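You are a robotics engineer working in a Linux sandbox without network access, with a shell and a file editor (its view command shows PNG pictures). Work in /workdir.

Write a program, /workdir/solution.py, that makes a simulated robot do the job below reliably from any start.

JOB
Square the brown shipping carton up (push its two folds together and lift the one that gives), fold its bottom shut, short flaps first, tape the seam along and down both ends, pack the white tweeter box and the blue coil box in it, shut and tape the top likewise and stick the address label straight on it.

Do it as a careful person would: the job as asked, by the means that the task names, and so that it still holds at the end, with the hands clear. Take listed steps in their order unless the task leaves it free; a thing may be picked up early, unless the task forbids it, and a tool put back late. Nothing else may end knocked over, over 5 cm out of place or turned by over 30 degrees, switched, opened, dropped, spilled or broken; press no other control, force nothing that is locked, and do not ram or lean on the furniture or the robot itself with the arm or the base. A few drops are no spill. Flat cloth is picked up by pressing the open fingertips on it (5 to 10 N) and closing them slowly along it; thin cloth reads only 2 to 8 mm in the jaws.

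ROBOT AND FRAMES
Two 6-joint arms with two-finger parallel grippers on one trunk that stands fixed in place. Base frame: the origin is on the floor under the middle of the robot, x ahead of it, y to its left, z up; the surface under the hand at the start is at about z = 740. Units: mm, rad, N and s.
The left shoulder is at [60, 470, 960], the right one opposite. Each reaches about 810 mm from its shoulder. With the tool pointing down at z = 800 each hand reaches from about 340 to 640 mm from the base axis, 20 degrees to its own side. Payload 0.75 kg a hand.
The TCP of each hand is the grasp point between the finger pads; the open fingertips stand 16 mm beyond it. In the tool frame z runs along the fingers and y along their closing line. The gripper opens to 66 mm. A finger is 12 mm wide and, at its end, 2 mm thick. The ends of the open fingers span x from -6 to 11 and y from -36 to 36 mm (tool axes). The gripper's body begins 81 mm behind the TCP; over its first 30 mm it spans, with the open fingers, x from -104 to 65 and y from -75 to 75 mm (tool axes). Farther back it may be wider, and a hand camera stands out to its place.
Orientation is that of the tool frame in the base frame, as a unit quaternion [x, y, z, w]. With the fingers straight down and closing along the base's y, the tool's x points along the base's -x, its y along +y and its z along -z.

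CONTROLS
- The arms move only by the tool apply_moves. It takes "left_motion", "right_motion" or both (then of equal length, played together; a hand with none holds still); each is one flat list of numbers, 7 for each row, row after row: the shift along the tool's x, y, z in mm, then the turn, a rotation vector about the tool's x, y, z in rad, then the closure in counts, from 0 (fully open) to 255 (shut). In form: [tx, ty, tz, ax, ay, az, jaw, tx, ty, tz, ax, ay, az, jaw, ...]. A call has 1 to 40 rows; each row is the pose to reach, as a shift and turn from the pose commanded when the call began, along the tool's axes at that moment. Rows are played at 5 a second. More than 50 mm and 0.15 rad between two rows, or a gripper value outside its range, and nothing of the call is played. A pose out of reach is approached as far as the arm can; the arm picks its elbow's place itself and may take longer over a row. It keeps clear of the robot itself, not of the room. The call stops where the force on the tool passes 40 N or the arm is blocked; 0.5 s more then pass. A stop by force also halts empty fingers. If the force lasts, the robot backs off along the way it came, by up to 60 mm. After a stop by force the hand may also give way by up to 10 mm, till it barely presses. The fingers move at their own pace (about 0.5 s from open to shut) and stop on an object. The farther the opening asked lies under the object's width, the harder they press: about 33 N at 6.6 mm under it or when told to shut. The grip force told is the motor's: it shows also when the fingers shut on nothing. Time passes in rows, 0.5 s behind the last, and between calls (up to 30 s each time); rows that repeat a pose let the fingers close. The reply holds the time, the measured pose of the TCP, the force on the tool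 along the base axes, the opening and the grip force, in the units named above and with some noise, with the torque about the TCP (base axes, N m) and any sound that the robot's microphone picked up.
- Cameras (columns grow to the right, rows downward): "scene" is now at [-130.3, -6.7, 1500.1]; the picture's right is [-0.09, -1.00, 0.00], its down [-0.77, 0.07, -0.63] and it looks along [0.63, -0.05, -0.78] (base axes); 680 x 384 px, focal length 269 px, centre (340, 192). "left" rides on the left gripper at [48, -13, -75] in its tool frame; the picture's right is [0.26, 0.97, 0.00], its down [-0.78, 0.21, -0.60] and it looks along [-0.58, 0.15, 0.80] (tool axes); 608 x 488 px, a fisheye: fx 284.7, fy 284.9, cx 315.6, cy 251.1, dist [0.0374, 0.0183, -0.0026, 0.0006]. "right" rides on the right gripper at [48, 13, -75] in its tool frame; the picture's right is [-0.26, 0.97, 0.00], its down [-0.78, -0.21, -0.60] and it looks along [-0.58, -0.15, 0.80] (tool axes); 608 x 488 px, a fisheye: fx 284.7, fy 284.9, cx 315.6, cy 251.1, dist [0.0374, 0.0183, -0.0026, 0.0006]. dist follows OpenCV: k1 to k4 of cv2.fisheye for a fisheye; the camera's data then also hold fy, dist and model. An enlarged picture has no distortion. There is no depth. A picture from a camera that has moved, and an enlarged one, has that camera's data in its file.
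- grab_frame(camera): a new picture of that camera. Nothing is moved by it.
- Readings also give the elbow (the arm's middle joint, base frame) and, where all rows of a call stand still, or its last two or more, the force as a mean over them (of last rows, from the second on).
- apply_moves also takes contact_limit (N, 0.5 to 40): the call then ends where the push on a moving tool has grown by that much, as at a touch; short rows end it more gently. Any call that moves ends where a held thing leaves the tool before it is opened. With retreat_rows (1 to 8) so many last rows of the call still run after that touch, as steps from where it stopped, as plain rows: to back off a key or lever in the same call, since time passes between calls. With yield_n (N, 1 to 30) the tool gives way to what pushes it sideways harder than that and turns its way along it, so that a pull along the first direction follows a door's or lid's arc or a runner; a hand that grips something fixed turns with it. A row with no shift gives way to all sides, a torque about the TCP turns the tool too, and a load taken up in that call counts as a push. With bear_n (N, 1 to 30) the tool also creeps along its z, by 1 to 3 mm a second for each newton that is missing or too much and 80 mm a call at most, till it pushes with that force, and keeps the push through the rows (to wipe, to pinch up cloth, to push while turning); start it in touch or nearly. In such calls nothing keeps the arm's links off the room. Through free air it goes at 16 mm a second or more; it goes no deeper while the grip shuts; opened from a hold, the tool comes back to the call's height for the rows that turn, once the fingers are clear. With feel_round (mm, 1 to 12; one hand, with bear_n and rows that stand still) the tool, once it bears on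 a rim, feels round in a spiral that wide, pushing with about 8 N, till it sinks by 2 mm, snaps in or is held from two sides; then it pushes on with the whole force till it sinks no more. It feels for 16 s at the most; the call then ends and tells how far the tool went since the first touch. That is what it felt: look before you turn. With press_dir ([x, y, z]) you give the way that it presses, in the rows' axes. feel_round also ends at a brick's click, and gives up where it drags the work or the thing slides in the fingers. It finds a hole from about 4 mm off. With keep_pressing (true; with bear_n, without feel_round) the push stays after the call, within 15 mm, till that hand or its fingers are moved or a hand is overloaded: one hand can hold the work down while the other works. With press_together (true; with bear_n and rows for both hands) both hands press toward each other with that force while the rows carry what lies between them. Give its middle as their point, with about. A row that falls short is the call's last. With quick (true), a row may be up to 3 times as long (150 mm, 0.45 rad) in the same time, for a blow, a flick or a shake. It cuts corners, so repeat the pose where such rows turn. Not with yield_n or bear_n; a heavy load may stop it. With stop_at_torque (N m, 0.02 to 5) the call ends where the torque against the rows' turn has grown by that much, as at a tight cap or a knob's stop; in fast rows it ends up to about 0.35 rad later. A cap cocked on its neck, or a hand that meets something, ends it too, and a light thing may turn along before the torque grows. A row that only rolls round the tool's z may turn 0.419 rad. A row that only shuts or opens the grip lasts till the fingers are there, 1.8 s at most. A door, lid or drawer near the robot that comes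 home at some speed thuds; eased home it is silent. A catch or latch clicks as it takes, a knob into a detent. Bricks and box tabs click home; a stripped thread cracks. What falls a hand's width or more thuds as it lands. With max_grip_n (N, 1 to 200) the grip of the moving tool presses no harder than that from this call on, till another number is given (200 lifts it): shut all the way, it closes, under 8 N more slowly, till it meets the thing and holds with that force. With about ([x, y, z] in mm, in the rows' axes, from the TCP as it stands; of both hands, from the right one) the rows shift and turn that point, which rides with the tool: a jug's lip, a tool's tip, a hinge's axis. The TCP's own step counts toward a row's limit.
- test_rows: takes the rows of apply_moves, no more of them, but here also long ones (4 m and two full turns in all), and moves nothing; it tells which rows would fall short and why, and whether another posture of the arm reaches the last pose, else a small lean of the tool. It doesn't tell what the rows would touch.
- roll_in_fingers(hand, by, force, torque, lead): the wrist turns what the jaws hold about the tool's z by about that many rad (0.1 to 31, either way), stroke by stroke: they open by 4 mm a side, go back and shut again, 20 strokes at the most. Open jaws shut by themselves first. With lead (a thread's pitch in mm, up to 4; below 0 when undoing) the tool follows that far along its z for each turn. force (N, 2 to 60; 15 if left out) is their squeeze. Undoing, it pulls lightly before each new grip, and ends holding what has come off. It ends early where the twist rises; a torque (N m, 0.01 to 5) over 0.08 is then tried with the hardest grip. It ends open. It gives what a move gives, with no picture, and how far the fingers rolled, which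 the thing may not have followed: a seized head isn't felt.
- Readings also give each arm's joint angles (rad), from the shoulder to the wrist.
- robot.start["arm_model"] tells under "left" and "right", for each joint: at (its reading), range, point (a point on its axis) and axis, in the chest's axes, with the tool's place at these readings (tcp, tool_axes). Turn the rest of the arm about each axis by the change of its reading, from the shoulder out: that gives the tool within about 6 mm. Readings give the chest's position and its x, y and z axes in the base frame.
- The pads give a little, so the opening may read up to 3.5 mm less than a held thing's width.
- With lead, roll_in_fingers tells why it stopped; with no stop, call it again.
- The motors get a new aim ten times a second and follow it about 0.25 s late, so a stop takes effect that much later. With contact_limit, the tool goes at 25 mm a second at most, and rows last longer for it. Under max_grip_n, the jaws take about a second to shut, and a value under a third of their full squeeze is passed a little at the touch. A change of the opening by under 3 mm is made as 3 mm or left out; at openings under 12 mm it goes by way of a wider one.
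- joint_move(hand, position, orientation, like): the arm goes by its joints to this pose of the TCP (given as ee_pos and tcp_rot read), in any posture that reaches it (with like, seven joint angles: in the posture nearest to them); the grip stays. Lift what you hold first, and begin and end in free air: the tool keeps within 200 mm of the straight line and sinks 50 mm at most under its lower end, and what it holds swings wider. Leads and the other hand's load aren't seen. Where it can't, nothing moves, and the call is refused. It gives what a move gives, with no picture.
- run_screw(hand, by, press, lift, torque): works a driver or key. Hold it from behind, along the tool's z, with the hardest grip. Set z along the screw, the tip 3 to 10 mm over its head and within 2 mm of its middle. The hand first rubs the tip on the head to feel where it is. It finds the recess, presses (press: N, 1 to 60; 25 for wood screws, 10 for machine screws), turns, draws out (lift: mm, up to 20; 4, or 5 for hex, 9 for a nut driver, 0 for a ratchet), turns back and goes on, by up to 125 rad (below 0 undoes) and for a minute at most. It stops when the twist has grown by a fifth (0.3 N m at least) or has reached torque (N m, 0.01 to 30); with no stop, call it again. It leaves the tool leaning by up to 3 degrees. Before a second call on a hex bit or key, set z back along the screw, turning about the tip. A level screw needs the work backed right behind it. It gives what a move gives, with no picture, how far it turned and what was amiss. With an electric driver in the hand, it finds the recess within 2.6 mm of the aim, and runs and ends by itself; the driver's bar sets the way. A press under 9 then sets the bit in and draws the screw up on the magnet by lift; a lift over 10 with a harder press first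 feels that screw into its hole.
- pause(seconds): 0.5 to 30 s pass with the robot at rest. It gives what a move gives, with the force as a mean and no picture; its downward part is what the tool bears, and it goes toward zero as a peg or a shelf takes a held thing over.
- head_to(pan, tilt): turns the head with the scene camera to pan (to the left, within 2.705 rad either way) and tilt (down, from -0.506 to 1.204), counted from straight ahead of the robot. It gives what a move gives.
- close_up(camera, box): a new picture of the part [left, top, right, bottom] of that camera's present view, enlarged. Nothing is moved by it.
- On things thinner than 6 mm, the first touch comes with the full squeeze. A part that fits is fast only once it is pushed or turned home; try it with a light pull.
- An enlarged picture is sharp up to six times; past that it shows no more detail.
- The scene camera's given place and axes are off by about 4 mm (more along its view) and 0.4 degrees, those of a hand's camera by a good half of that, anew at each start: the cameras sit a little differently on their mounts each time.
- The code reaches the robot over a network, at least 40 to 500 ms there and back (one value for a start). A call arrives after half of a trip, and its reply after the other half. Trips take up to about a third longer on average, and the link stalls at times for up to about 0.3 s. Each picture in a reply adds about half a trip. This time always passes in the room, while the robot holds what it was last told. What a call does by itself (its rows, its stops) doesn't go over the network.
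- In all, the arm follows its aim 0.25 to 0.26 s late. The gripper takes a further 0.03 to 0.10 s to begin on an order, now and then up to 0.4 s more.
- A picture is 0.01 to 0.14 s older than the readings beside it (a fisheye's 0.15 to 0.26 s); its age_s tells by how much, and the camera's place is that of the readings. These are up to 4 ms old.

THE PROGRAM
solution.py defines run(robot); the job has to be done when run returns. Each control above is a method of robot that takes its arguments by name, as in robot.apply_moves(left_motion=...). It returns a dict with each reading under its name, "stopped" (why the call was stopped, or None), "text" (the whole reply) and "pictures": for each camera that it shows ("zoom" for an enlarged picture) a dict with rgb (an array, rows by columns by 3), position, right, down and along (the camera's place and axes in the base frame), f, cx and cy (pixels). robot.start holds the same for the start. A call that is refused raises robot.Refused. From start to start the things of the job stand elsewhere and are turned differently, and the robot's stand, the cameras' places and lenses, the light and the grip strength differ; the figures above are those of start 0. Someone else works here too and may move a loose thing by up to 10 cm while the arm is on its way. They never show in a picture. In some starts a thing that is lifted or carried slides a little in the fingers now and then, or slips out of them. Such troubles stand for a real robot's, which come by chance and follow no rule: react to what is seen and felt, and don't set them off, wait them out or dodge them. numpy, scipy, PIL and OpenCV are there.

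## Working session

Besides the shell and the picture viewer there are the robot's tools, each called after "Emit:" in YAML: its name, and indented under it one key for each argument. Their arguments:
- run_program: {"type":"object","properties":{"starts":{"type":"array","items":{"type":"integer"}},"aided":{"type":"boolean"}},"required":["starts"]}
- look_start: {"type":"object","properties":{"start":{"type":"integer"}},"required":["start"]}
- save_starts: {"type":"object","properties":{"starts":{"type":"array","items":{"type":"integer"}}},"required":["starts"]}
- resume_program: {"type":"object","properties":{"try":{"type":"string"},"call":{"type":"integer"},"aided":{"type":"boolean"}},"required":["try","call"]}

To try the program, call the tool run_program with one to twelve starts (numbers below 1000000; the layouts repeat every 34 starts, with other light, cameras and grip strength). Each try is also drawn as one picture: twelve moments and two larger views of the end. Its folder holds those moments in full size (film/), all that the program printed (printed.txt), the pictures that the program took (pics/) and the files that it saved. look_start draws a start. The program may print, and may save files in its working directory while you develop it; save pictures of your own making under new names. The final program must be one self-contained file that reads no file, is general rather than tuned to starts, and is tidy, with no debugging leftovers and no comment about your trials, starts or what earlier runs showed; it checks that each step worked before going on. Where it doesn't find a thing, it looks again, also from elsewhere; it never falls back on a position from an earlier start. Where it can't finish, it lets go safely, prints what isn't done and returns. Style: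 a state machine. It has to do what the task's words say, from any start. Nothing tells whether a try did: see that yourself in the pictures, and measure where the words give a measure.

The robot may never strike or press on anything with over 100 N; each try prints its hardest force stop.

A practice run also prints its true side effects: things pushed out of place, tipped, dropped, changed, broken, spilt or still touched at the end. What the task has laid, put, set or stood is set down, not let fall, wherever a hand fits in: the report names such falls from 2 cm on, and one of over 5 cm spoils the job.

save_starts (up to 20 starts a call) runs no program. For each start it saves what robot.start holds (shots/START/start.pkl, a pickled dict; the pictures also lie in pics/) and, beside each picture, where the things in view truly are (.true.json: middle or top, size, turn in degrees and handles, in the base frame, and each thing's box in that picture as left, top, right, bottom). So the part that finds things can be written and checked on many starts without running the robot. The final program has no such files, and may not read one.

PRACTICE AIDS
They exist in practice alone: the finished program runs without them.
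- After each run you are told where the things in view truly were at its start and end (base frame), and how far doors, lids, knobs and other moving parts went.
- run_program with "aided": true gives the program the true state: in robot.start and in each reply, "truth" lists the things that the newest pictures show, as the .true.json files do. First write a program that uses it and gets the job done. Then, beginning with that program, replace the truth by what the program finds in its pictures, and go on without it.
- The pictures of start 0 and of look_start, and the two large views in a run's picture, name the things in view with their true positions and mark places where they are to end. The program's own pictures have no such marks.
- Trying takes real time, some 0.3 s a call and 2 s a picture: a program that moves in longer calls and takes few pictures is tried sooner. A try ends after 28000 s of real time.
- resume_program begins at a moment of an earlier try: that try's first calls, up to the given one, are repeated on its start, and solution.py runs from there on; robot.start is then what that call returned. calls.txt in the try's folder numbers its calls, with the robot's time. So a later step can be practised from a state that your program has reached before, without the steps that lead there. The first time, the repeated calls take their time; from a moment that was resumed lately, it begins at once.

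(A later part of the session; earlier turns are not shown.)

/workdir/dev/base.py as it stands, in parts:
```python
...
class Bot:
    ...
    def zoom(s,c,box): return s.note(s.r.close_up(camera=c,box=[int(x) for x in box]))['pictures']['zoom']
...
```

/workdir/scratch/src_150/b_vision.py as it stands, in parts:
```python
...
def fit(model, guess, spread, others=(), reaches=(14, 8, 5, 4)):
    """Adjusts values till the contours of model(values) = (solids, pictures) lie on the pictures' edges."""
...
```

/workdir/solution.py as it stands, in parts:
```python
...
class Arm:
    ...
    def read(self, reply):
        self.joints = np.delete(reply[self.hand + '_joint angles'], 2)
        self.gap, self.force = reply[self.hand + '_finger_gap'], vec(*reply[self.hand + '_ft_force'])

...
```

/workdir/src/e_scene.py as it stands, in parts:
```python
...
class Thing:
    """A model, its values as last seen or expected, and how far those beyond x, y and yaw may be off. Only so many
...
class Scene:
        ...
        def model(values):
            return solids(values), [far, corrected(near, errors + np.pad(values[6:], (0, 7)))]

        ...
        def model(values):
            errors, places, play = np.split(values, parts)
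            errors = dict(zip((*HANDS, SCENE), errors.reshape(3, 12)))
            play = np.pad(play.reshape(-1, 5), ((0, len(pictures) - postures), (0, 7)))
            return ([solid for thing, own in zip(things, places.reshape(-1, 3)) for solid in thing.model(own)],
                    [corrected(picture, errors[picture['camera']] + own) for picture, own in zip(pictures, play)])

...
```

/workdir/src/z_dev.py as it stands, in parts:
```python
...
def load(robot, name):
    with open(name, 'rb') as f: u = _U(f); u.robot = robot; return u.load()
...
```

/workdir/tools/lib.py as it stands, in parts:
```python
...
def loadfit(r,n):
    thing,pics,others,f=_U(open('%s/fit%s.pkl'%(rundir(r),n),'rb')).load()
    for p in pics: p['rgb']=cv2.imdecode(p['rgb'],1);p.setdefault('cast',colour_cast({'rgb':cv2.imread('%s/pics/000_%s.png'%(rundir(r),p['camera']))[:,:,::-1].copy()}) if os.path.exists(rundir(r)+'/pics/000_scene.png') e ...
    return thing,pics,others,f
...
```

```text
truly, at the end (base frame, mm): brown shipping carton middle [374.0, -277.0, 792.0], turned -79.0 degrees; address label middle [273.0, -295.0, 845.0], turned -168.0 degrees; lid middle [-80.0, -780.0, 973.0], turned 90.0 degrees; red tape gun middle [533.0, -712.0, 769.0], turned 22.0 degrees; spray can middle [-80.0, -780.0, 889.0], turned 90.0 degrees; brown shipping carton right wall middle [320.0, -403.0, 792.0], turned to 88.6 degrees (shut 90.0, open 0.0); brown shipping carton right top flap middle [312.0, -365.0, 839.0], turned to 90.0 degrees (shut 90.0, open 0.0)
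truly, parts that move: brown shipping carton left bottom flap turns from 90 (shut) to 0 (open) degrees: 0 at the start, 0 to 158.5 on the way, 89.7 at the end; brown shipping carton front bottom flap turns from 90 (shut) to 0 (open) degrees: 0 at the start, 0 to 90.3 on the way, 90 at the end; brown shipping carton back bottom flap turns from 90 (shut) to 0 (open) degrees: 0 at the start, -31.8 to 90.3 on the way, 90 at the end; brown shipping carton left wall turns from 90 (shut) to 0 (open) degrees: 2 at the start, 2 to 135 on the way, 88.6 at the end; brown shipping carton back wall turns from 90 (shut) to 0 (open) degrees: 178 at the start, 45 to 178 on the way, 91.4 at the end; brown shipping carton left top flap turns from 90 (shut) to 0 (open) degrees: 0 at the start, -0.9 to 156.1 on the way, 90 at the end; brown shipping carton front top flap turns from 90 (shut) to 0 (open) degrees: 0 at the start, -3.1 to 90.3 on the way, 90 at the end; brown shipping carton back top flap turns from 90 (shut) to 0 (open) degrees: 0 at the start, -32.5 to 90.3 on the way, 90.3 at the end
pack: the blue box has slipped
The job is done.

start 318: the program ran to its end; ended at 2167 s after 945 calls; force stops 0; side effects: none; picture: runs/154_start318/film.png
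truly, at the start (base frame, mm): white tweeter box middle [329.0, -28.0, 769.0], turned 88.0 degrees; brown shipping carton inside top [424.0, -372.0, 818.0], turned 85.0 degrees; blue coil box middle [328.0, 62.0, 765.0], turned 92.0 degrees; address label middle [465.0, 41.0, 815.0], turned -83.0 degrees; orange parts tray middle [328.0, 17.0, 746.0], turned 90.0 degrees; brown shipping carton left wall middle [376.0, -404.0, 748.0], turned to 2.0 degrees (shut 90.0, open 0.0); brown shipping carton left bottom flap middle [461.0, -410.0, 748.0], turned to 0.0 degrees (shut 90.0, open 0.0); brown shipping carton front bottom flap middle [468.0, -376.0, 742.0], turned to 0.0 degrees (shut 90.0, open 0.0); brown shipping carton left top flap middle [292.0, -397.0, 748.0], turned to 0.0 degrees (shut 90.0, open 0.0); brown shipping carton front top flap middle [291.0, -361.0, 742.0], turned to 0.0 degrees (shut 90.0, open 0.0); brown shipping carton right top flap middle [309.0, -177.0, 744.0], turned to -0.0 degrees (shut 90.0, open 0.0); label feeder middle [491.0, 44.0, 777.0], turned -83.0 degrees; brown shipping carton back top flap middle [303.0, -212.0, 751.0], turned to 0.0 degrees (shut 90.0, open 0.0); brown shipping carton back wall middle [391.0, -219.0, 751.0], turned to 178.0 degrees (shut 90.0, open 0.0); brown shipping carton back bottom flap middle [480.0, -226.0, 751.0], turned to 0.0 degrees (shut 90.0, open 0.0); red tape gun middle [369.0, -682.0, 769.0], turned 19.0 degrees
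truly, at the end (base frame, mm): brown shipping carton middle [426.0, -195.0, 792.0], turned -92.0 degrees; address label middle [325.0, -188.0, 845.0], turned 177.0 degrees; red tape gun middle [370.0, -682.0, 769.0], turned 19.0 degrees; orange parts tray middle [325.0, 18.0, 746.0], turned 90.0 degrees; label feeder middle [491.0, 44.0, 777.0], turned -83.0 degrees; brown shipping carton left wall middle [353.0, -81.0, 792.0], turned to 89.7 degrees (shut 90.0, open 0.0); brown shipping carton left top flap middle [352.0, -119.0, 839.0], turned to 90.0 degrees (shut 90.0, open 0.0)
truly, parts that move: brown shipping carton left wall turns from 90 (shut) to 0 (open) degrees: 2 at the start, 2 to 135 on the way, 89.7 at the end; brown shipping carton left bottom flap turns from 90 (shut) to 0 (open) degrees: 0 at the start, 0 to 159 on the way, 89.7 at the end; brown shipping carton front bottom flap turns from 90 (shut) to 0 (open) degrees: 0 at the start, -0.1 to 90.4 on the way, 90 at the end; brown shipping carton left top flap turns from 90 (shut) to 0 (open) degrees: 0 at the start, 0 to 155.8 on the way, 90 at the end; brown shipping carton front top flap turns from 90 (shut) to 0 (open) degrees: 0 at the start, -1.4 to 90.3 on the way, 90.1 at the end; brown shipping carton right top flap turns from 90 (shut) to 0 (open) degrees: -0 at the start, -0.1 to 159.2 on the way, 90 at the end; brown shipping carton back top flap turns from 90 (shut) to 0 (open) degrees: 0 at the start, -32.3 to 90.3 on the way, 90.3 at the end; brown shipping carton back wall turns from 90 (shut) to 0 (open) degrees: 178 at the start, 45 to 178 on the way, 90.3 at the end
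The job is done.

start 319: the program ran to its end; ended at 1981 s after 879 calls; force stops 0; side effects: none; picture: runs/154_start319/film.png
truly, at the start (base frame, mm): brown shipping carton middle [377.0, -223.0, 742.0], turned -97.0 degrees; white tweeter box middle [327.0, 71.0, 769.0], turned -93.0 degrees; brown shipping carton inside top [333.0, -218.0, 818.0], turned -97.0 degrees; blue coil box middle [326.0, -19.0, 765.0], turned -89.0 degrees; address label middle [490.0, -5.0, 815.0], turned -83.0 degrees; orange parts tray middle [326.0, 26.0, 746.0], turned -91.0 degrees; label feeder middle [516.0, -2.0, 777.0], turned -83.0 degrees; brown shipping carton back top flap middle [448.0, -382.0, 751.0], turned to 0.0 degrees (shut 90.0, open 0.0); brown shipping carton back wall middle [360.0, -372.0, 751.0], turned to 178.0 degrees (shut 90.0, open 0.0); brown shipping carton back bottom flap middle [271.0, -361.0, 751.0], turned to 0.0 degrees (shut 90.0, open 0.0); brown shipping carton left bottom flap middle [297.0, -178.0, 748.0], turned to 0.0 degrees (shut 90.0, open 0.0); brown shipping carton left wall middle [381.0, -188.0, 748.0], turned to 2.0 degrees (shut 90.0, open 0.0); red tape gun middle [405.0, -640.0, 769.0], turned 1.0 degrees; brown shipping carton front top flap middle [465.0, -233.0, 742.0], turned to 0.0 degrees (shut 90.0, open 0.0); brown shipping carton left top flap middle [465.0, -198.0, 748.0], turned to 0.0 degrees (shut 90.0, open 0.0); brown shipping carton front bottom flap middle [289.0, -212.0, 742.0], turned to 0.0 degrees (shut 90.0, open 0.0)
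truly, at the end (base frame, mm): brown shipping carton middle [408.0, -177.0, 792.0], turned -79.0 degrees; address label middle [310.0, -195.0, 845.0], turned -168.0 degrees; red tape gun middle [406.0, -639.0, 769.0], turned 1.0 degrees; orange parts tray middle [328.0, 29.0, 746.0], turned -90.0 degrees; brown shipping carton left wall middle [312.0, -84.0, 792.0], turned to 88.7 degrees (shut 90.0, open 0.0); brown shipping carton left top flap middle [320.0, -121.0, 839.0], turned to 90.0 degrees (shut 90.0, open 0.0); lid middle [-130.0, -730.0, 973.0], turned 90.0 degrees; label feeder middle [516.0, -2.0, 777.0], turned -83.0 degrees
truly, parts that move: brown shipping carton back top flap turns from 90 (shut) to 0 (open) degrees: 0 at the start, -32.3 to 90.3 on the way, 90.3 at the end; brown shipping carton back wall turns from 90 (shut) to 0 (open) degrees: 178 at the start, 45 to 178 on the way, 91.3 at the end; brown shipping carton back bottom flap turns from 90 (shut) to 0 (open) degrees: 0 at the start, -32 to 90.3 on the way, 90 at the end; brown shipping carton left bottom flap turns from 90 (shut) to 0 (open) degrees: 0 at the start, 0 to 159.8 on the way, 89.7 at the end; brown shipping carton left wall turns from 90 (shut) to 0 (open) degrees: 2 at the start, 2 to 135 on the way, 88.7 at the end; brown shipping carton front top flap turns from 90 (shut) to 0 (open) degrees: 0 at the start, -2.1 to 90.4 on the way, 90 at the end; brown shipping carton left top flap turns from 90 (shut) to 0 (open) degrees: 0 at the start, 0 to 158 on the way, 90 at the end; brown shipping carton front bottom flap turns from 90 (shut) to 0 (open) degrees: 0 at the start, 0 to 90.3 on the way, 90 at the end
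The job is done.

start 320: the program ran to its end; ended at 2508 s after 977 calls; force stops 0; side effects: none; picture: runs/154_start320/film.png
truly, at the start (base frame, mm): brown shipping carton middle [406.0, -313.0, 742.0], turned -94.0 degrees; white tweeter box middle [380.0, 17.0, 769.0], turned -167.0 degrees; brown shipping carton inside top [362.0, -310.0, 818.0], turned -94.0 degrees; blue coil box middle [292.0, -5.0, 765.0], turned -163.0 degrees; address label middle [508.0, -14.0, 815.0], turned -101.0 degrees; orange parts tray middle [336.0, 6.0, 746.0], turned -165.0 degrees; label feeder middle [533.0, -19.0, 777.0], turned -101.0 degrees; brown shipping carton back bottom flap middle [307.0, -456.0, 751.0], turned to 0.0 degrees (shut 90.0, open 0.0); brown shipping carton front bottom flap middle [318.0, -307.0, 742.0], turned to 0.0 degrees (shut 90.0, open 0.0); brown shipping carton left bottom flap middle [324.0, -272.0, 748.0], turned to 0.0 degrees (shut 90.0, open 0.0); brown shipping carton back wall middle [395.0, -463.0, 751.0], turned to 178.0 degrees (shut 90.0, open 0.0); brown shipping carton left wall middle [409.0, -278.0, 748.0], turned to 2.0 degrees (shut 90.0, open 0.0); brown shipping carton back top flap middle [484.0, -469.0, 751.0], turned to 0.0 degrees (shut 90.0, open 0.0); brown shipping carton front top flap middle [495.0, -320.0, 742.0], turned to 0.0 degrees (shut 90.0, open 0.0); brown shipping carton left top flap middle [494.0, -285.0, 748.0], turned to 0.0 degrees (shut 90.0, open 0.0)
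truly, at the end (base frame, mm): brown shipping carton middle [426.0, -199.0, 792.0], turned -94.0 degrees; address label middle [325.0, -193.0, 845.0], turned 175.0 degrees; red tape gun middle [464.0, -743.0, 769.0], turned 8.0 degrees; orange parts tray middle [336.0, 8.0, 746.0], turned -167.0 degrees; brown shipping carton left wall middle [357.0, -82.0, 792.0], turned to 89.9 degrees (shut 90.0, open 0.0); brown shipping carton left top flap middle [354.0, -120.0, 839.0], turned to 90.0 degrees (shut 90.0, open 0.0); lid middle [-130.0, -780.0, 973.0], turned 90.0 degrees
truly, parts that move: brown shipping carton back bottom flap turns from 90 (shut) to 0 (open) degrees: 0 at the start, -31.7 to 90.4 on the way, 90 at the end; brown shipping carton front bottom flap turns from 90 (shut) to 0 (open) degrees: 0 at the start, 0 to 90.4 on the way, 90 at the end; brown shipping carton left bottom flap turns from 90 (shut) to 0 (open) degrees: 0 at the start, 0 to 156 on the way, 89.7 at the end; brown shipping carton back wall turns from 90 (shut) to 0 (open) degrees: 178 at the start, 45 to 178 on the way, 90.1 at the end; brown shipping carton left wall turns from 90 (shut) to 0 (open) degrees: 2 at the start, 2 to 135 on the way, 89.9 at the end; brown shipping carton back top flap turns from 90 (shut) to 0 (open) degrees: 0 at the start, -32.7 to 90.3 on the way, 90.3 at the end; brown shipping carton front top flap turns from 90 (shut) to 0 (open) degrees: 0 at the start, -2.9 to 90.4 on the way, 90.3 at the end; brown shipping carton left top flap turns from 90 (shut) to 0 (open) degrees: 0 at the start, 0 to 156.7 on the way, 90 at the end
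tape: right hand out of reach, approached as far as the arm can: row 31 (row 31: joint 5 at its end (1 is at the shoulder); short by 9.0 mm
pack: the blue box has slipped
The job is done.

start 321: the program ran to its end; ended at 2111 s after 864 calls; force stops 0; side effects: none; picture: runs/154_start321/film.png
truly, at the start (base frame, mm): white tweeter box middle [335.0, -65.0, 769.0], turned 96.0 degrees; brown shipping carton inside top [411.0, -275.0, 818.0], turned -127.0 degrees; blue coil box middle [322.0, 24.0, 765.0], turned 100.0 degrees; address label middle [498.0, 46.0, 815.0], turned -63.0 degrees; orange parts tray middle [329.0, -20.0, 746.0], turned 98.0 degrees; brown shipping carton back bottom flap middle [285.0, -367.0, 751.0], turned to 0.0 degrees (shut 90.0, open 0.0); brown shipping carton back wall middle [355.0, -421.0, 751.0], turned to 178.0 degrees (shut 90.0, open 0.0); brown shipping carton right bottom flap middle [267.0, -398.0, 744.0], turned to -0.0 degrees (shut 90.0, open 0.0); brown shipping carton front bottom flap middle [375.0, -248.0, 742.0], turned to 0.0 degrees (shut 90.0, open 0.0); brown shipping carton left bottom flap middle [400.0, -223.0, 748.0], turned to 0.0 degrees (shut 90.0, open 0.0); label feeder middle [521.0, 57.0, 777.0], turned -63.0 degrees; brown shipping carton left wall middle [467.0, -274.0, 748.0], turned to 2.0 degrees (shut 90.0, open 0.0); brown shipping carton back top flap middle [426.0, -475.0, 751.0], turned to 0.0 degrees (shut 90.0, open 0.0); brown shipping carton front top flap middle [517.0, -356.0, 742.0], turned to 0.0 degrees (shut 90.0, open 0.0); brown shipping carton left top flap middle [535.0, -326.0, 748.0], turned to 0.0 degrees (shut 90.0, open 0.0)
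truly, at the end (base frame, mm): brown shipping carton middle [393.0, -221.0, 792.0], turned -83.0 degrees; white tweeter box middle [294.0, -233.0, 767.0], turned -83.0 degrees; address label middle [291.0, -237.0, 845.0], turned -174.0 degrees; red tape gun middle [420.0, -709.0, 769.0], turned 8.0 degrees; orange parts tray middle [332.0, -19.0, 746.0], turned 97.0 degrees; label feeder middle [521.0, 57.0, 777.0], turned -63.0 degrees; lid middle [-130.0, -730.0, 973.0], turned 90.0 degrees; brown shipping carton left wall middle [302.0, -120.0, 792.0], turned to 90.1 degrees (shut 90.0, open 0.0); brown shipping carton left top flap middle [307.0, -158.0, 839.0], turned to 90.0 degrees (shut 90.0, open 0.0)
truly, parts that move: brown shipping carton back bottom flap turns from 90 (shut) to 0 (open) degrees: 0 at the start, -31.3 to 90.3 on the way, 90 at the end; brown shipping carton back wall turns from 90 (shut) to 0 (open) degrees: 178 at the start, 45 to 178 on the way, 89.9 at the end; brown shipping carton right bottom flap turns from 90 (shut) to 0 (open) degrees: -0 at the start, -0 to 157.8 on the way, 89.7 at the end; brown shipping carton front bottom flap turns from 90 (shut) to 0 (open) degrees: 0 at the start, 0 to 90.4 on the way, 90 at the end; brown shipping carton left bottom flap turns from 90 (shut) to 0 (open) degrees: 0 at the start, 0 to 160 on the way, 89.7 at the end; brown shipping carton left wall turns from 90 (shut) to 0 (open) degrees: 2 at the start, 2 to 135 on the way, 90.1 at the end; brown shipping carton back top flap turns from 90 (shut) to 0 (open) degrees: 0 at the start, -32.4 to 90.3 on the way, 90.3 at the end; brown shipping carton front top flap turns from 90 (shut) to 0 (open) degrees: 0 at the start, -1.4 to 90.4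 on the way, 90 at the end
The job is done.

start 322: the program ran to its end; ended at 1831 s after 841 calls; force stops 0; side effects: none; picture: runs/154_start322/film.png
truly, at the start (base frame, mm): brown shipping carton middle [443.0, -237.0, 742.0], turned -79.0 degrees; white tweeter box middle [322.0, 79.0, 769.0], turned -77.0 degrees; brown shipping carton inside top [399.0, -245.0, 818.0], turned -79.0 degrees; blue coil box middle [346.0, -8.0, 765.0], turned -73.0 degrees; address label middle [494.0, 19.0, 815.0], turned -110.0 degrees; brown shipping carton back bottom flap middle [384.0, -401.0, 751.0], turned to 0.0 degrees (shut 90.0, open 0.0); brown shipping carton back wall middle [471.0, -384.0, 751.0], turned to 178.0 degrees (shut 90.0, open 0.0); brown shipping carton front bottom flap middle [355.0, -253.0, 742.0], turned to 0.0 degrees (shut 90.0, open 0.0); brown shipping carton left bottom flap middle [353.0, -218.0, 748.0], turned to 0.0 degrees (shut 90.0, open 0.0); brown shipping carton left wall middle [436.0, -202.0, 748.0], turned to 2.0 degrees (shut 90.0, open 0.0); brown shipping carton back top flap middle [558.0, -367.0, 751.0], turned to 0.0 degrees (shut 90.0, open 0.0); orange parts tray middle [334.0, 35.0, 746.0], turned -75.0 degrees; brown shipping carton front top flap middle [530.0, -220.0, 742.0], turned to 0.0 degrees (shut 90.0, open 0.0); brown shipping carton left top flap middle [519.0, -186.0, 748.0], turned to 0.0 degrees (shut 90.0, open 0.0); label feeder middle [518.0, 10.0, 777.0], turned -110.0 degrees; carton leaflet middle [770.0, -311.0, 873.0], turned -80.0 degrees
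truly, at the end (base frame, mm): brown shipping carton middle [428.0, -191.0, 792.0], turned -93.0 degrees; brown shipping carton inside top [352.0, -186.0, 748.0], turned -93.0 degrees; address label middle [328.0, -185.0, 845.0], turned 177.0 degrees; red tape gun middle [448.0, -661.0, 769.0], turned -14.0 degrees; orange parts tray middle [337.0, 39.0, 746.0], turned -77.0 degrees; brown shipping carton left wall middle [358.0, -75.0, 792.0], turned to 89.6 degrees (shut 90.0, open 0.0); brown shipping carton left top flap middle [356.0, -113.0, 839.0], turned to 90.0 degrees (shut 90.0, open 0.0); lid middle [-130.0, -730.0, 973.0], turned 90.0 degrees; label feeder middle [518.0, 10.0, 777.0], turned -111.0 degrees
truly, parts that move: brown shipping carton back bottom flap turns from 90 (shut) to 0 (open) degrees: 0 at the start, -31.7 to 90.3 on the way, 90 at the end; brown shipping carton back wall turns from 90 (shut) to 0 (open) degrees: 178 at the start, 45 to 178 on the way, 90.4 at the end; brown shipping carton front bottom flap turns from 90 (shut) to 0 (open) degrees: 0 at the start, 0 to 90.4 on the way, 90 at the end; brown shipping carton left bottom flap turns from 90 (shut) to 0 (open) degrees: 0 at the start, 0 to 158.7 on the way, 89.7 at the end; brown shipping carton left wall turns from 90 (shut) to 0 (open) degrees: 2 at the start, 2 to 135 on the way, 89.6 at the end; brown shipping carton back top flap turns from 90 (shut) to 0 (open) degrees: 0 at the start, -32.5 to 90.3 on the way, 90.3 at the end; brown shipping carton front top flap turns from 90 (shut) to 0 (open) degrees: 0 at the start, -2 to 90.3 on the way, 90.1 at the end; brown shipping carton left top flap turns from 90 (shut) to 0 (open) degrees: 0 at the start, 0 to 159.2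 on the way, 90 at the end
The job is done.
```

```bash
cd /workdir; cp solution.py scratch/solution_154.py; cp -r src scratch/src_154; cat tools/tapes.py; python3 tools/tapes.py runs/154_*; ls runs/154_start311/film
```

```text
"""tapes.py RUN... : the tape-check pictures of each run in a row"""
import sys,glob,json,cv2,numpy as np,re
rows=[]
for r in sys.argv[1:]:
    calls=open(r+'/calls.txt').read()
    fs=sorted(glob.glob(r+'/pics/*_right.json'),key=lambda f:int(f.split('/')[-1].split('_')[0]));ims=[];prev=None
    for f in fs:
        c=json.load(open(f));p,a=np.array(c['position']),np.array(c['along']);n=int(f.split('/')[-1].split('_')[0])
        if n>200 and 0.55<a[1]<0.72 and -0.8<a[2]<-0.68 and p[1]<-360 and c["right"][0]<-0.75 and (abs(p[2]-1008)<14 or abs(p[2]-1083)<14):
            im=cv2.imread(f.replace('.json','.png'))[110:360,170:470].copy();cv2.putText(im,'%s:%d'%(r[-3:],n),(2,16),0,0.6,(0,0,255),2);ims.append(im)
        if '-v' in sys.argv: print(n,p.round(),a.round(2))
    rows+=ims[:-3] if 'done.' in open(r+'/printed.txt').read() else ims
rows=[cv2.resize(i,(186,155),interpolation=cv2.INTER_AREA) for i in rows];rows+=[rows[0]*0]*(-len(rows)%8)
cv2.imwrite('/workdir/scratch/m.png',np.vstack([np.hstack(rows[k:k+8]) for k in range(0,len(rows),8)]))
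00_0s.png
01_22s.png
02_98s.png
03_174s.png
04_330s.png
05_557s.png
06_777s.png
07_961s.png
08_1321s.png
09_1629s.png
10_2065s.png
11_2178s.png
```

View /workdir/scratch/m.png

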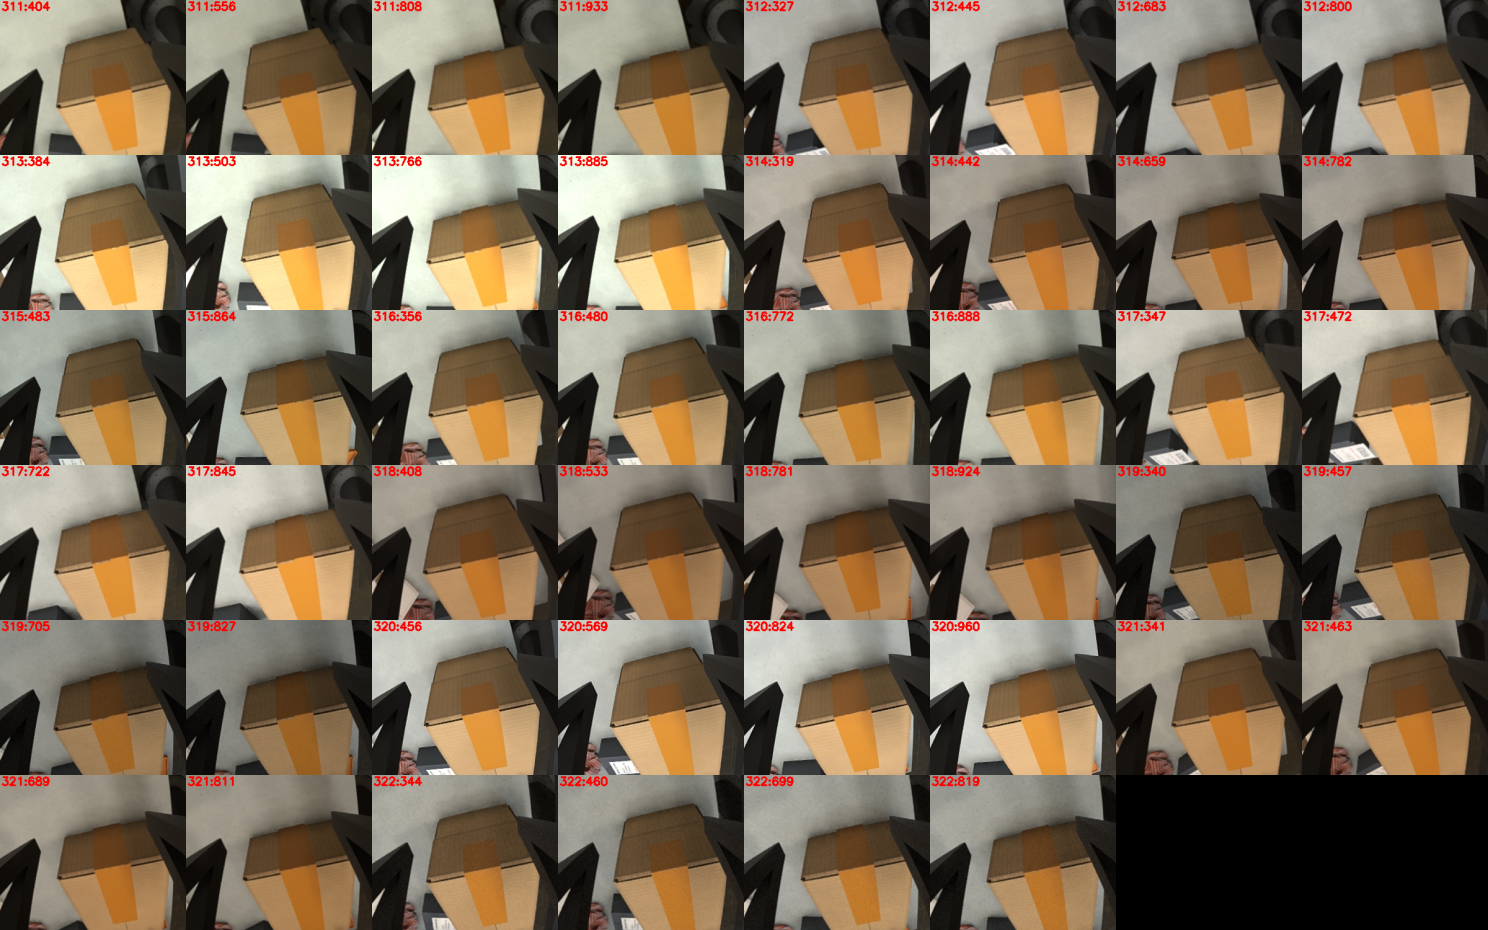

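```bash
cd /workdir; python3 - <<'E'
import glob,cv2,json,numpy as np
rows=[]
for r in sorted(glob.glob('runs/154_*')):
    zs=sorted(glob.glob(r+'/pics/*zoom.png'),key=lambda f:int(f.split('/')[-1].split('_')[0]))
    # the last zoom with most blue (open carton with the boxes), and the label check
    def blue(f):
        im=cv2.imread(f).astype(int); b=(im[...,0]>im[...,2]+45); c=(im[...,2]>im[...,0]+20)
        return b.mean(),c.mean()
    n=len(zs); cand=[f for f in zs[n//2:] if blue(f)[0]>0.004 and blue(f)[1]>0.15]
    end=sorted(glob.glob(r+'/film/*.png'))[-1]
    ims=[]
    for f in (cand[-1],end):
        im=cv2.imread(f)
        if f==end: im=im[110:320,150:520]
        im=cv2.resize(im,(370,210),interpolation=cv2.INTER_AREA); cv2.putText(im,r[-3:],(2,16),0,0.6,(0,0,255),2); ims.append(im)
    rows.append(np.hstack(ims))
cv2.imwrite('scratch/m.png',np.vstack([np.hstack(rows[k:k+2]) for k in range(0,12,2)]))
fs=sorted(glob.glob('runs/154_start315/pics/*_right.json'),key=lambda f:int(f.split('/')[-1].split('_')[0]));ims=[]
for f in fs:
    c=json.load(open(f));a=c['along'];n=int(f.split('/')[-1].split('_')[0])
    if n>200 and 0.45<a[1]<0.8 and -0.85<a[2]<-0.6 and c['position'][1]<-340 and c['right'][0]<-0.6 and c['position'][2]<1110:
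        im=cv2.imread(f.replace('.json','.png'))[110:360,170:470].copy();cv2.putText(im,str(n),(2,16),0,0.6,(0,0,255),2);ims.append(cv2.resize(im,(186,155)))
cv2.imwrite('scratch/m2.png',np.hstack(ims))
E
```

```text
(no output)
```

View /workdir/scratch/m.png

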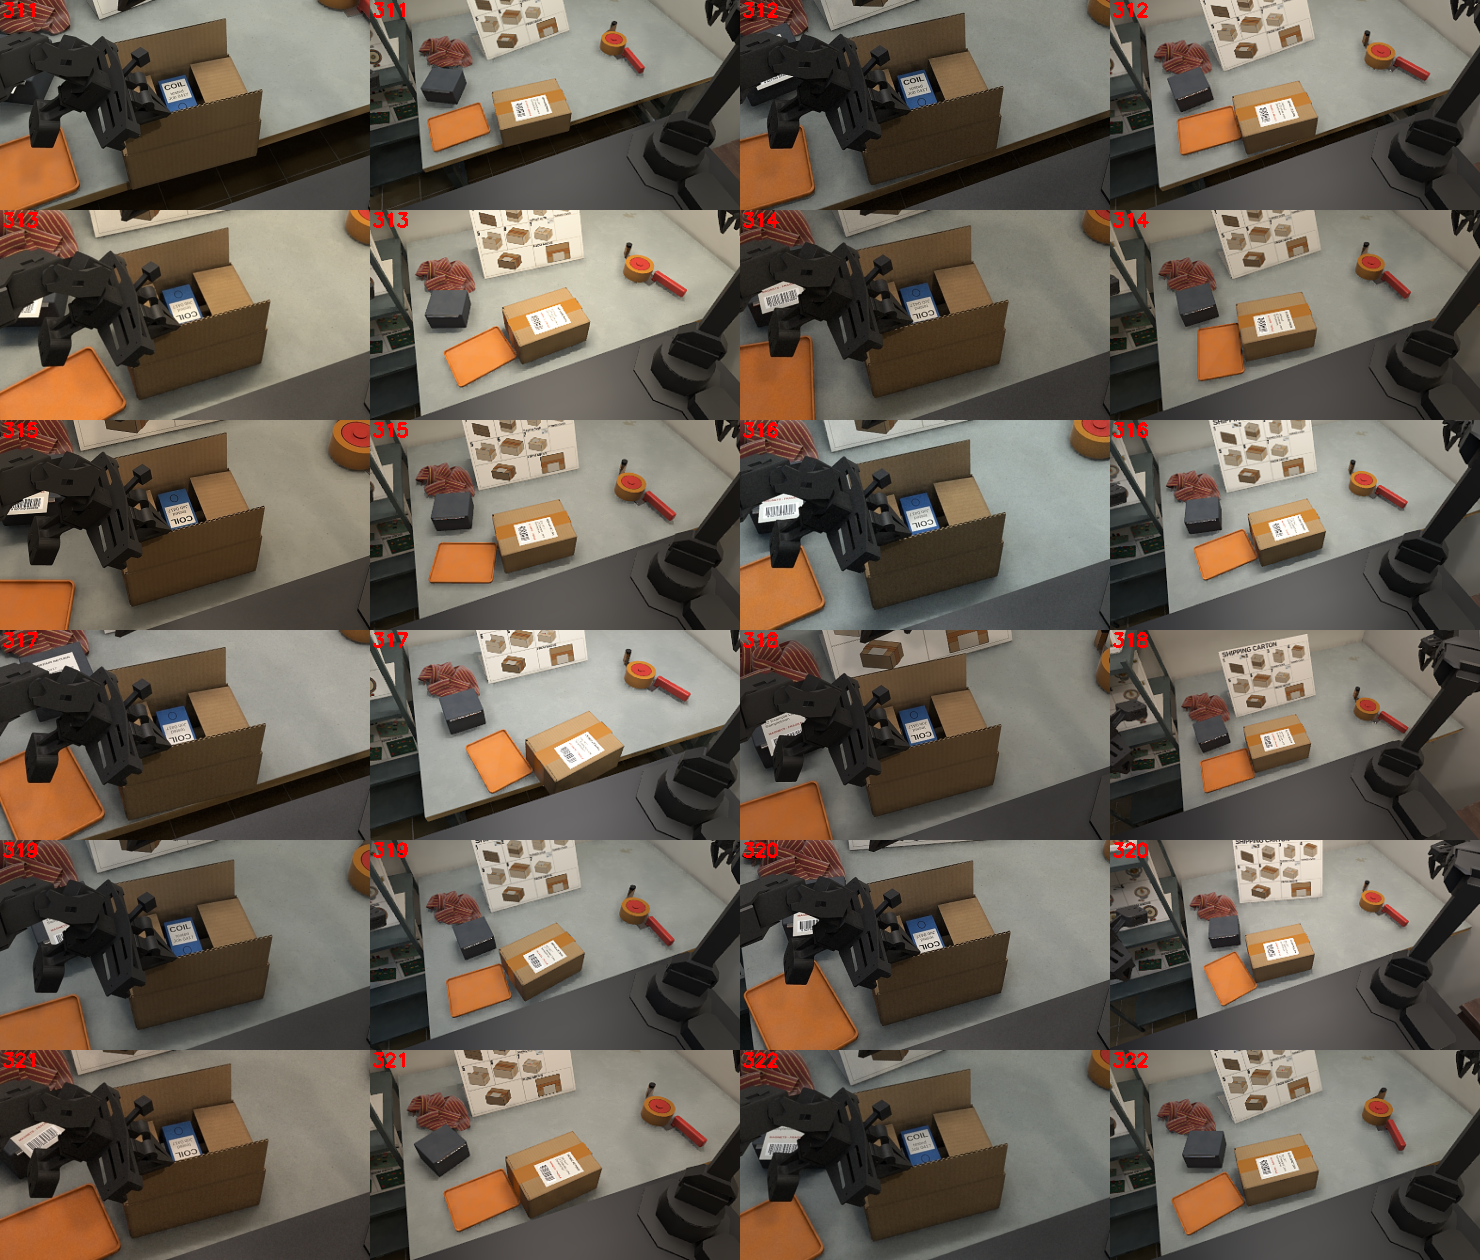

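View /workdir/scratch/m2.png

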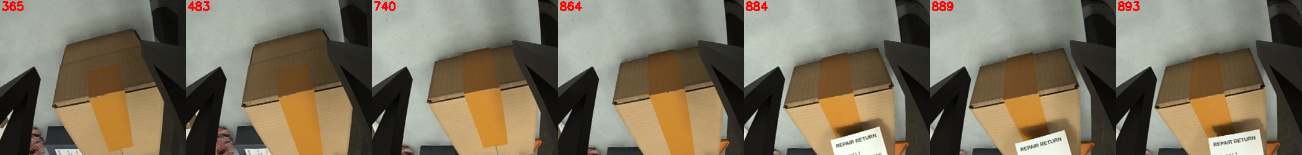

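```bash
cd /workdir; sed -n 160,188p src/e_scene.py; grep -n "def sure" -B8 -A5 src/b_vision.py; grep -n "def loadfit\|def loadjob" -A8 tools/lib.py; python3 - <<'E'
import ast,re,collections
s=open('/workdir/solution.py').read();t=ast.parse(s)
words=collections.Counter(re.findall(r'[A-Za-z_]\w*',s))
for n in ast.walk(t):
    if isinstance(n,(ast.FunctionDef,ast.ClassDef)) and words[n.name]<2: print('unused',n.name)
    if isinstance(n,ast.FunctionDef):
        st={x.id for x in ast.walk(n) if isinstance(x,ast.Name) and isinstance(x.ctx,ast.Store)}|{a.arg for a in n.args.args}
        ld={x.id for x in ast.walk(n) if isinstance(x,ast.Name) and isinstance(x.ctx,ast.Load)}
        u=st-ld-{'_','self'}
        if u: print('local',n.name,u)
for n in t.body:
    if isinstance(n,ast.Assign):
        for x in ast.walk(n):
            if isinstance(x,ast.Name) and isinstance(x.ctx,ast.Store) and words[x.id]<2: print('const',x.id)
    if isinstance(n,(ast.Import,ast.ImportFrom)):
        for a in n.names:
            if words[a.asname or a.name]<2: print('import',a.name)
for a in set(re.findall(r'self\.(\w+)',s)):
    if words[a]<2: print('attr',a)
E
grep -n "#" solution.py | grep -v "# ----" | sed 's/.*#/#/' | cut -c1-140
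```

```text
        return found.sure

    def locate(self, name):
        """Finds a thing with empty hands: where it was, else with the hands out of the way, else anywhere."""
        if not self.glance(name, SCENE):
            self.park(*self.free_hands)
            self.seek(name, self.things[name], turns=88)
        return self.things[name]

    def overview(self, camera):
        """A picture of the whole table; a hand goes overhead for it, and back."""
        if camera == SCENE:
            return self.rig.look(SCENE)
        self.travel(camera, OVERHEAD[camera], rest=6)
        picture = self.rig.look(camera)
        self.park(camera)
        return picture

    def sight(self, name, thing, picture, reach, turns):
        """Searches an overview for the thing and rates the find: by a close look, else by the hand camera's picture."""
        self.things[name] = thing
        thing.values = search(picture, thing.model, thing.values, reach, range(-turns, turns + 1, 8), self.in_front(thing))
        found = self.match(thing, [self.rig.look(SCENE, thing.corners)], 25)
        if not found.sure and picture['camera'] != SCENE:
            found = self.match(thing, [picture], 25)
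        thing.update(found.values)
        return found.share ** 2 * found.count * found.sure

    def seek(self, name, *ways, reach=160, turns=180):
191-    good = (drop[rows, best] > 0.45) & ~hidden[rows, best] & (0 < best) & (best < 2 * reach)
192-    return best - reach + np.clip(covered - 3.5, -1.5, 1.5), good, hidden[:, reach]
193-
194-
195-class Fit(namedtuple('Fit', 'values share count')):
196-    """Fitted values, with the share and the count of the contour points that lie on edges."""
197-
198-    @property
199:    def sure(self):
200-        return self.share > 0.5 and self.count >= 20
201-
202-
203-def fit(model, guess, spread, others=(), reaches=(14, 8, 5, 4)):
204-    """Adjusts values till the contours of model(values) = (solids, pictures) lie on the pictures' edges."""
57:def loadfit(r,n):
58-    thing,pics,others,f=_U(open('%s/fit%s.pkl'%(rundir(r),n),'rb')).load()
59-    for p in pics: p['rgb']=cv2.imdecode(p['rgb'],1);p.setdefault('cast',colour_cast({'rgb':cv2.imread('%s/pics/000_%s.png'%(rundir(r),p['camera']))[:,:,::-1].copy()}) if os.path.exists(rundir(r)+'/pics/000_scene.png') else 0.03)
60-    return thing,pics,others,f
61:def loadjob(r,n): return _U(open('%s/m%s.pkl'%(rundir(r),n),'rb')).load()
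62-def why(hand,poses):
63-    """what limits a path"""
64-    worst=(1e9,)
65-    for i,(a,b) in enumerate(zip(poses,poses[1:])):
66-        for p in filled([a,b]):
67-            q,w,pts=inverse(hand,p),wrist(hand,p),hull(p)
68-            c={**{'q%dlo'%(k+1):np.degrees(q-LOWEST)[k] for k in range(6)},**{'q%dhi'%(k+1):np.degrees(HIGHEST-q)[k] for k in range(6)},'rad':(np.hypot(w[0],w[1])-175)/3,'plat':(np.maximum(pts[:,0]-PLATFORM[0],pts[:,2]-PLATFORM[2]).min()-5)/3}
69-            k=min(c,key=c.get);worst=min(worst,(c[k],k,i))
unused __call__
# The joint ranges, narrowed to keep off the stretched elbow and the straight wrist.
# Points on the gripper, in tool axes: a finger from its pad outward, the rail, the cameras and the wrist.
# Each model turns [x, y, yaw, ...] into solids.
# from the middle of the walls
# the angle that a folded long flap springs back to
# in the gun's axes: from the roller, x along the handle
# roll and pitch: on either side, the tape or the roller
# friction and sag
# the robot counts its next rows from as far as the arm could go
# near its shoulder an arm is much stiffer upward
# Place, azimuth, tilt and roll of varied postures in which the hand cameras see the table.
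# it is in its place, so it was only hidden by the hands
# A plan gives each hand its poses, the first of them in free air. A carton's u points to the right.
# of the robot's platform
# the roller and the gun's axes, in the tool's axes
# The roller's way, in stretches. Each station: its place along the seam, its height over it, and the gun's lean.
# pressed down, the roller trails by up to 35 mm
# the carton's last stroke did not only shift it
# if need be its flaps, which give, may brush a thing on the last stretch
# a fold gives only if it is pushed at the crease between its two layers
# its angle, and the push in mm
# After trouble a state begins anew, or these earlier ones do.
# the carton stands on its top flaps while its bottom is shut
# how many halves of the seam are taped
# tape has been laid, but not looked at
# how often the present state has been tried before
# whatever went wrong, the hands let go safely
# at the table's edge a push would tip the tray
# if the outer finger catches on the table's edge, the hand rises a little
# The crease would close on the outer fingertip, so the inner one takes over.
# pressed down, the gun gives, as it should; only its sideways drift is made up for
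# a fingertip that has dug into the card comes free as the fingers open
# the label goes left of the middle only if there is no other way
```

```bash
cd /workdir/tools; cat > shortchk.py <<'E'
from lib import *
import glob as gl
def rate(run,n,on_flaps):
    thing,pics,others,f=loadfit(run,n); o=[]
    for short in (90,45,0):
        t=Thing(functools.partial(standing_carton,on_flaps=on_flaps),[*f.values[:3],short,short,0,0,90],[8,8,8,8,5])
        g=fit(lambda v:(t.model(v),pics),t.values,t.spread,others); o.append((g.share**2*g.count*g.sure,g))
    return ' '.join('%4.0f(%.2f %s)'%(r,g.share,g.values[3:5].round().astype(int)) for r,g in o)+(' BAD' if np.argmax([r for r,_ in o]) else '')
for r in sorted(sum((gl.glob('/workdir/runs/%s*'%a) for a in sys.argv[1:]),[])):
    L=open(r+'/log.txt').read().split('\n'); k=0
    for a,b in zip(L,L[1:]):
        if a.startswith('STATE fold_long') and b.startswith('  see') and k<3:
            k+=1; print(r[-3:],a.split()[1][9:] or ' ',rate(r.split('/')[-1],b.split()[1],not a.split()[1].endswith('2')))
E
python3 shortchk.py 150_ > ../scratch/s1.txt 2>&1 & python3 shortchk.py 142_ 153_ > ../scratch/s2.txt 2>&1; wait; cat ../scratch/s1.txt ../scratch/s2.txt
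```

```text
299     93(0.86 [90 90])  146(0.93 [43 44])   80(0.80 [0 3]) BAD
299 2  124(0.99 [90 90])  140(1.00 [45 44])   92(0.88 [5 4]) BAD
300    118(0.97 [90 90])  148(0.97 [42 44])   71(0.80 [-1  4]) BAD
300 2  137(0.99 [90 90])  150(0.99 [45 44])  101(0.87 [6 3]) BAD
301     53(0.82 [90 90])   60(0.82 [45 44])   22(0.60 [0 4]) BAD
301 2   87(1.00 [90 90])  100(1.00 [45 44])   27(0.61 [6 3]) BAD
302     97(0.89 [90 90])  150(0.96 [44 44])   79(0.82 [1 4]) BAD
302 2  140(1.00 [90 90])  155(1.00 [45 44])   85(0.82 [0 2]) BAD
303     70(0.89 [90 90])   92(0.92 [45 44])   51(0.77 [0 3]) BAD
303 2   80(0.99 [90 90])   85(0.98 [45 45])   40(0.76 [5 2]) BAD
304     97(0.95 [90 90])  116(0.95 [46 44])   60(0.81 [0 4]) BAD
304 2  116(0.99 [90 90])  142(1.00 [45 44])   89(0.86 [8 3]) BAD
305    106(0.93 [90 90])  135(0.94 [45 45])   71(0.80 [0 4]) BAD
305 2  121(0.96 [90 90])  136(0.96 [45 44])  100(0.88 [7 3]) BAD
306     72(0.81 [90 90])   90(0.84 [45 45])  113(0.86 [5 3]) BAD
306 2  126(1.00 [90 90])  141(1.00 [45 46])   80(0.86 [0 2]) BAD
307     86(0.89 [90 90])  101(0.90 [45 45])   50(0.69 [6 2]) BAD
307 2   71(1.00 [90 90])   86(1.00 [45 44])   47(0.82 [6 2]) BAD
308     93(0.92 [90 90])  120(0.94 [46 44])   43(0.75 [6 3]) BAD
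308 2   65(1.00 [90 90])   80(1.00 [45 44])   38(0.76 [4 3]) BAD
309    106(0.93 [90 90])  133(0.94 [43 45])   69(0.80 [0 4]) BAD
309 2  133(1.00 [90 90])  145(1.00 [45 44])   86(0.85 [0 3]) BAD
310     58(0.81 [90 90])   71(0.82 [45 44])   48(0.75 [4 3]) BAD
310 2  145(0.96 [90 90])  165(0.98 [45 44])  100(0.83 [0 1]) BAD
310 2  113(0.98 [90 90])  133(0.99 [45 44])   82(0.85 [4 3]) BAD
283     79(0.89 [90 90])   98(0.91 [45 45])   60(0.75 [5 3]) BAD
283 2   79(1.00 [90 90])   93(1.00 [45 45])   45(0.81 [0 2]) BAD
288     56(0.85 [90 90])   70(0.86 [45 44])   39(0.69 [0 3]) BAD
288 2   74(0.90 [90 90])  118(0.98 [43 44])   22(0.55 [0 4]) BAD
289     66(0.82 [90 90])  106(0.90 [43 44])   52(0.73 [-1  3]) BAD
289 2  105(0.98 [90 90])  119(0.98 [45 45])   69(0.81 [7 3]) BAD
290     82(0.85 [90 90])  117(0.90 [44 44])   65(0.77 [2 4]) BAD
290 2  118(0.99 [90 90])  134(1.00 [45 44])   78(0.87 [0 3]) BAD
291     70(0.95 [90 90])   92(0.94 [45 44])   64(0.81 [6 1]) BAD
291 2   49(0.83 [90 90])   61(0.83 [45 44])   32(0.65 [6 2]) BAD
292    114(0.91 [90 90])  147(0.93 [44 45])   83(0.80 [1 4]) BAD
292 2  152(1.00 [90 90])  165(1.00 [45 45])  115(0.89 [6 2]) BAD
293    121(0.96 [90 90])  138(0.95 [45 44])   83(0.84 [1 4]) BAD
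293 2  125(0.99 [90 90])  143(1.00 [45 46])   81(0.86 [0 2]) BAD
294     67(0.82 [90 90])   81(0.85 [45 45])   76(0.85 [6 3]) BAD
294 2   76(0.96 [90 90])   80(0.91 [45 44])   29(0.64 [0 3]) BAD
295     93(0.90 [90 90])   97(0.89 [45 44])   68(0.82 [6 3]) BAD
295 2   73(1.00 [90 90])   89(1.00 [45 44])   31(0.75 [0 4]) BAD
296    100(0.93 [90 90])  134(0.95 [43 44])   63(0.78 [2 4]) BAD
296 2   77(0.99 [90 90])   91(1.00 [45 45])   36(0.74 [6 3]) BAD
297    111(0.92 [90 90])  164(0.97 [43 44])   92(0.84 [2 3]) BAD
298     94(0.95 [90 90])  106(0.96 [45 45])   57(0.79 [6 3]) BAD
298 2   78(0.98 [90 90])   93(0.99 [45 44])   43(0.76 [0 2]) BAD
310 2  131(1.00 [90 90])  142(0.99 [45 44])   93(0.87 [0 2]) BAD
```

```bash
cd /workdir && cmp solution.py scratch/solution_154.py && echo "identical to run-154 build" && wc -l solution.py && python3 -m py_compile solution.py && echo compiles && grep -nE "open\(|truth|pickle|np\.load|imread|imwrite" solution.py | head
```

```text
identical to run-154 build
2246 solution.py
compiles
1889:    def push_open(self):
```

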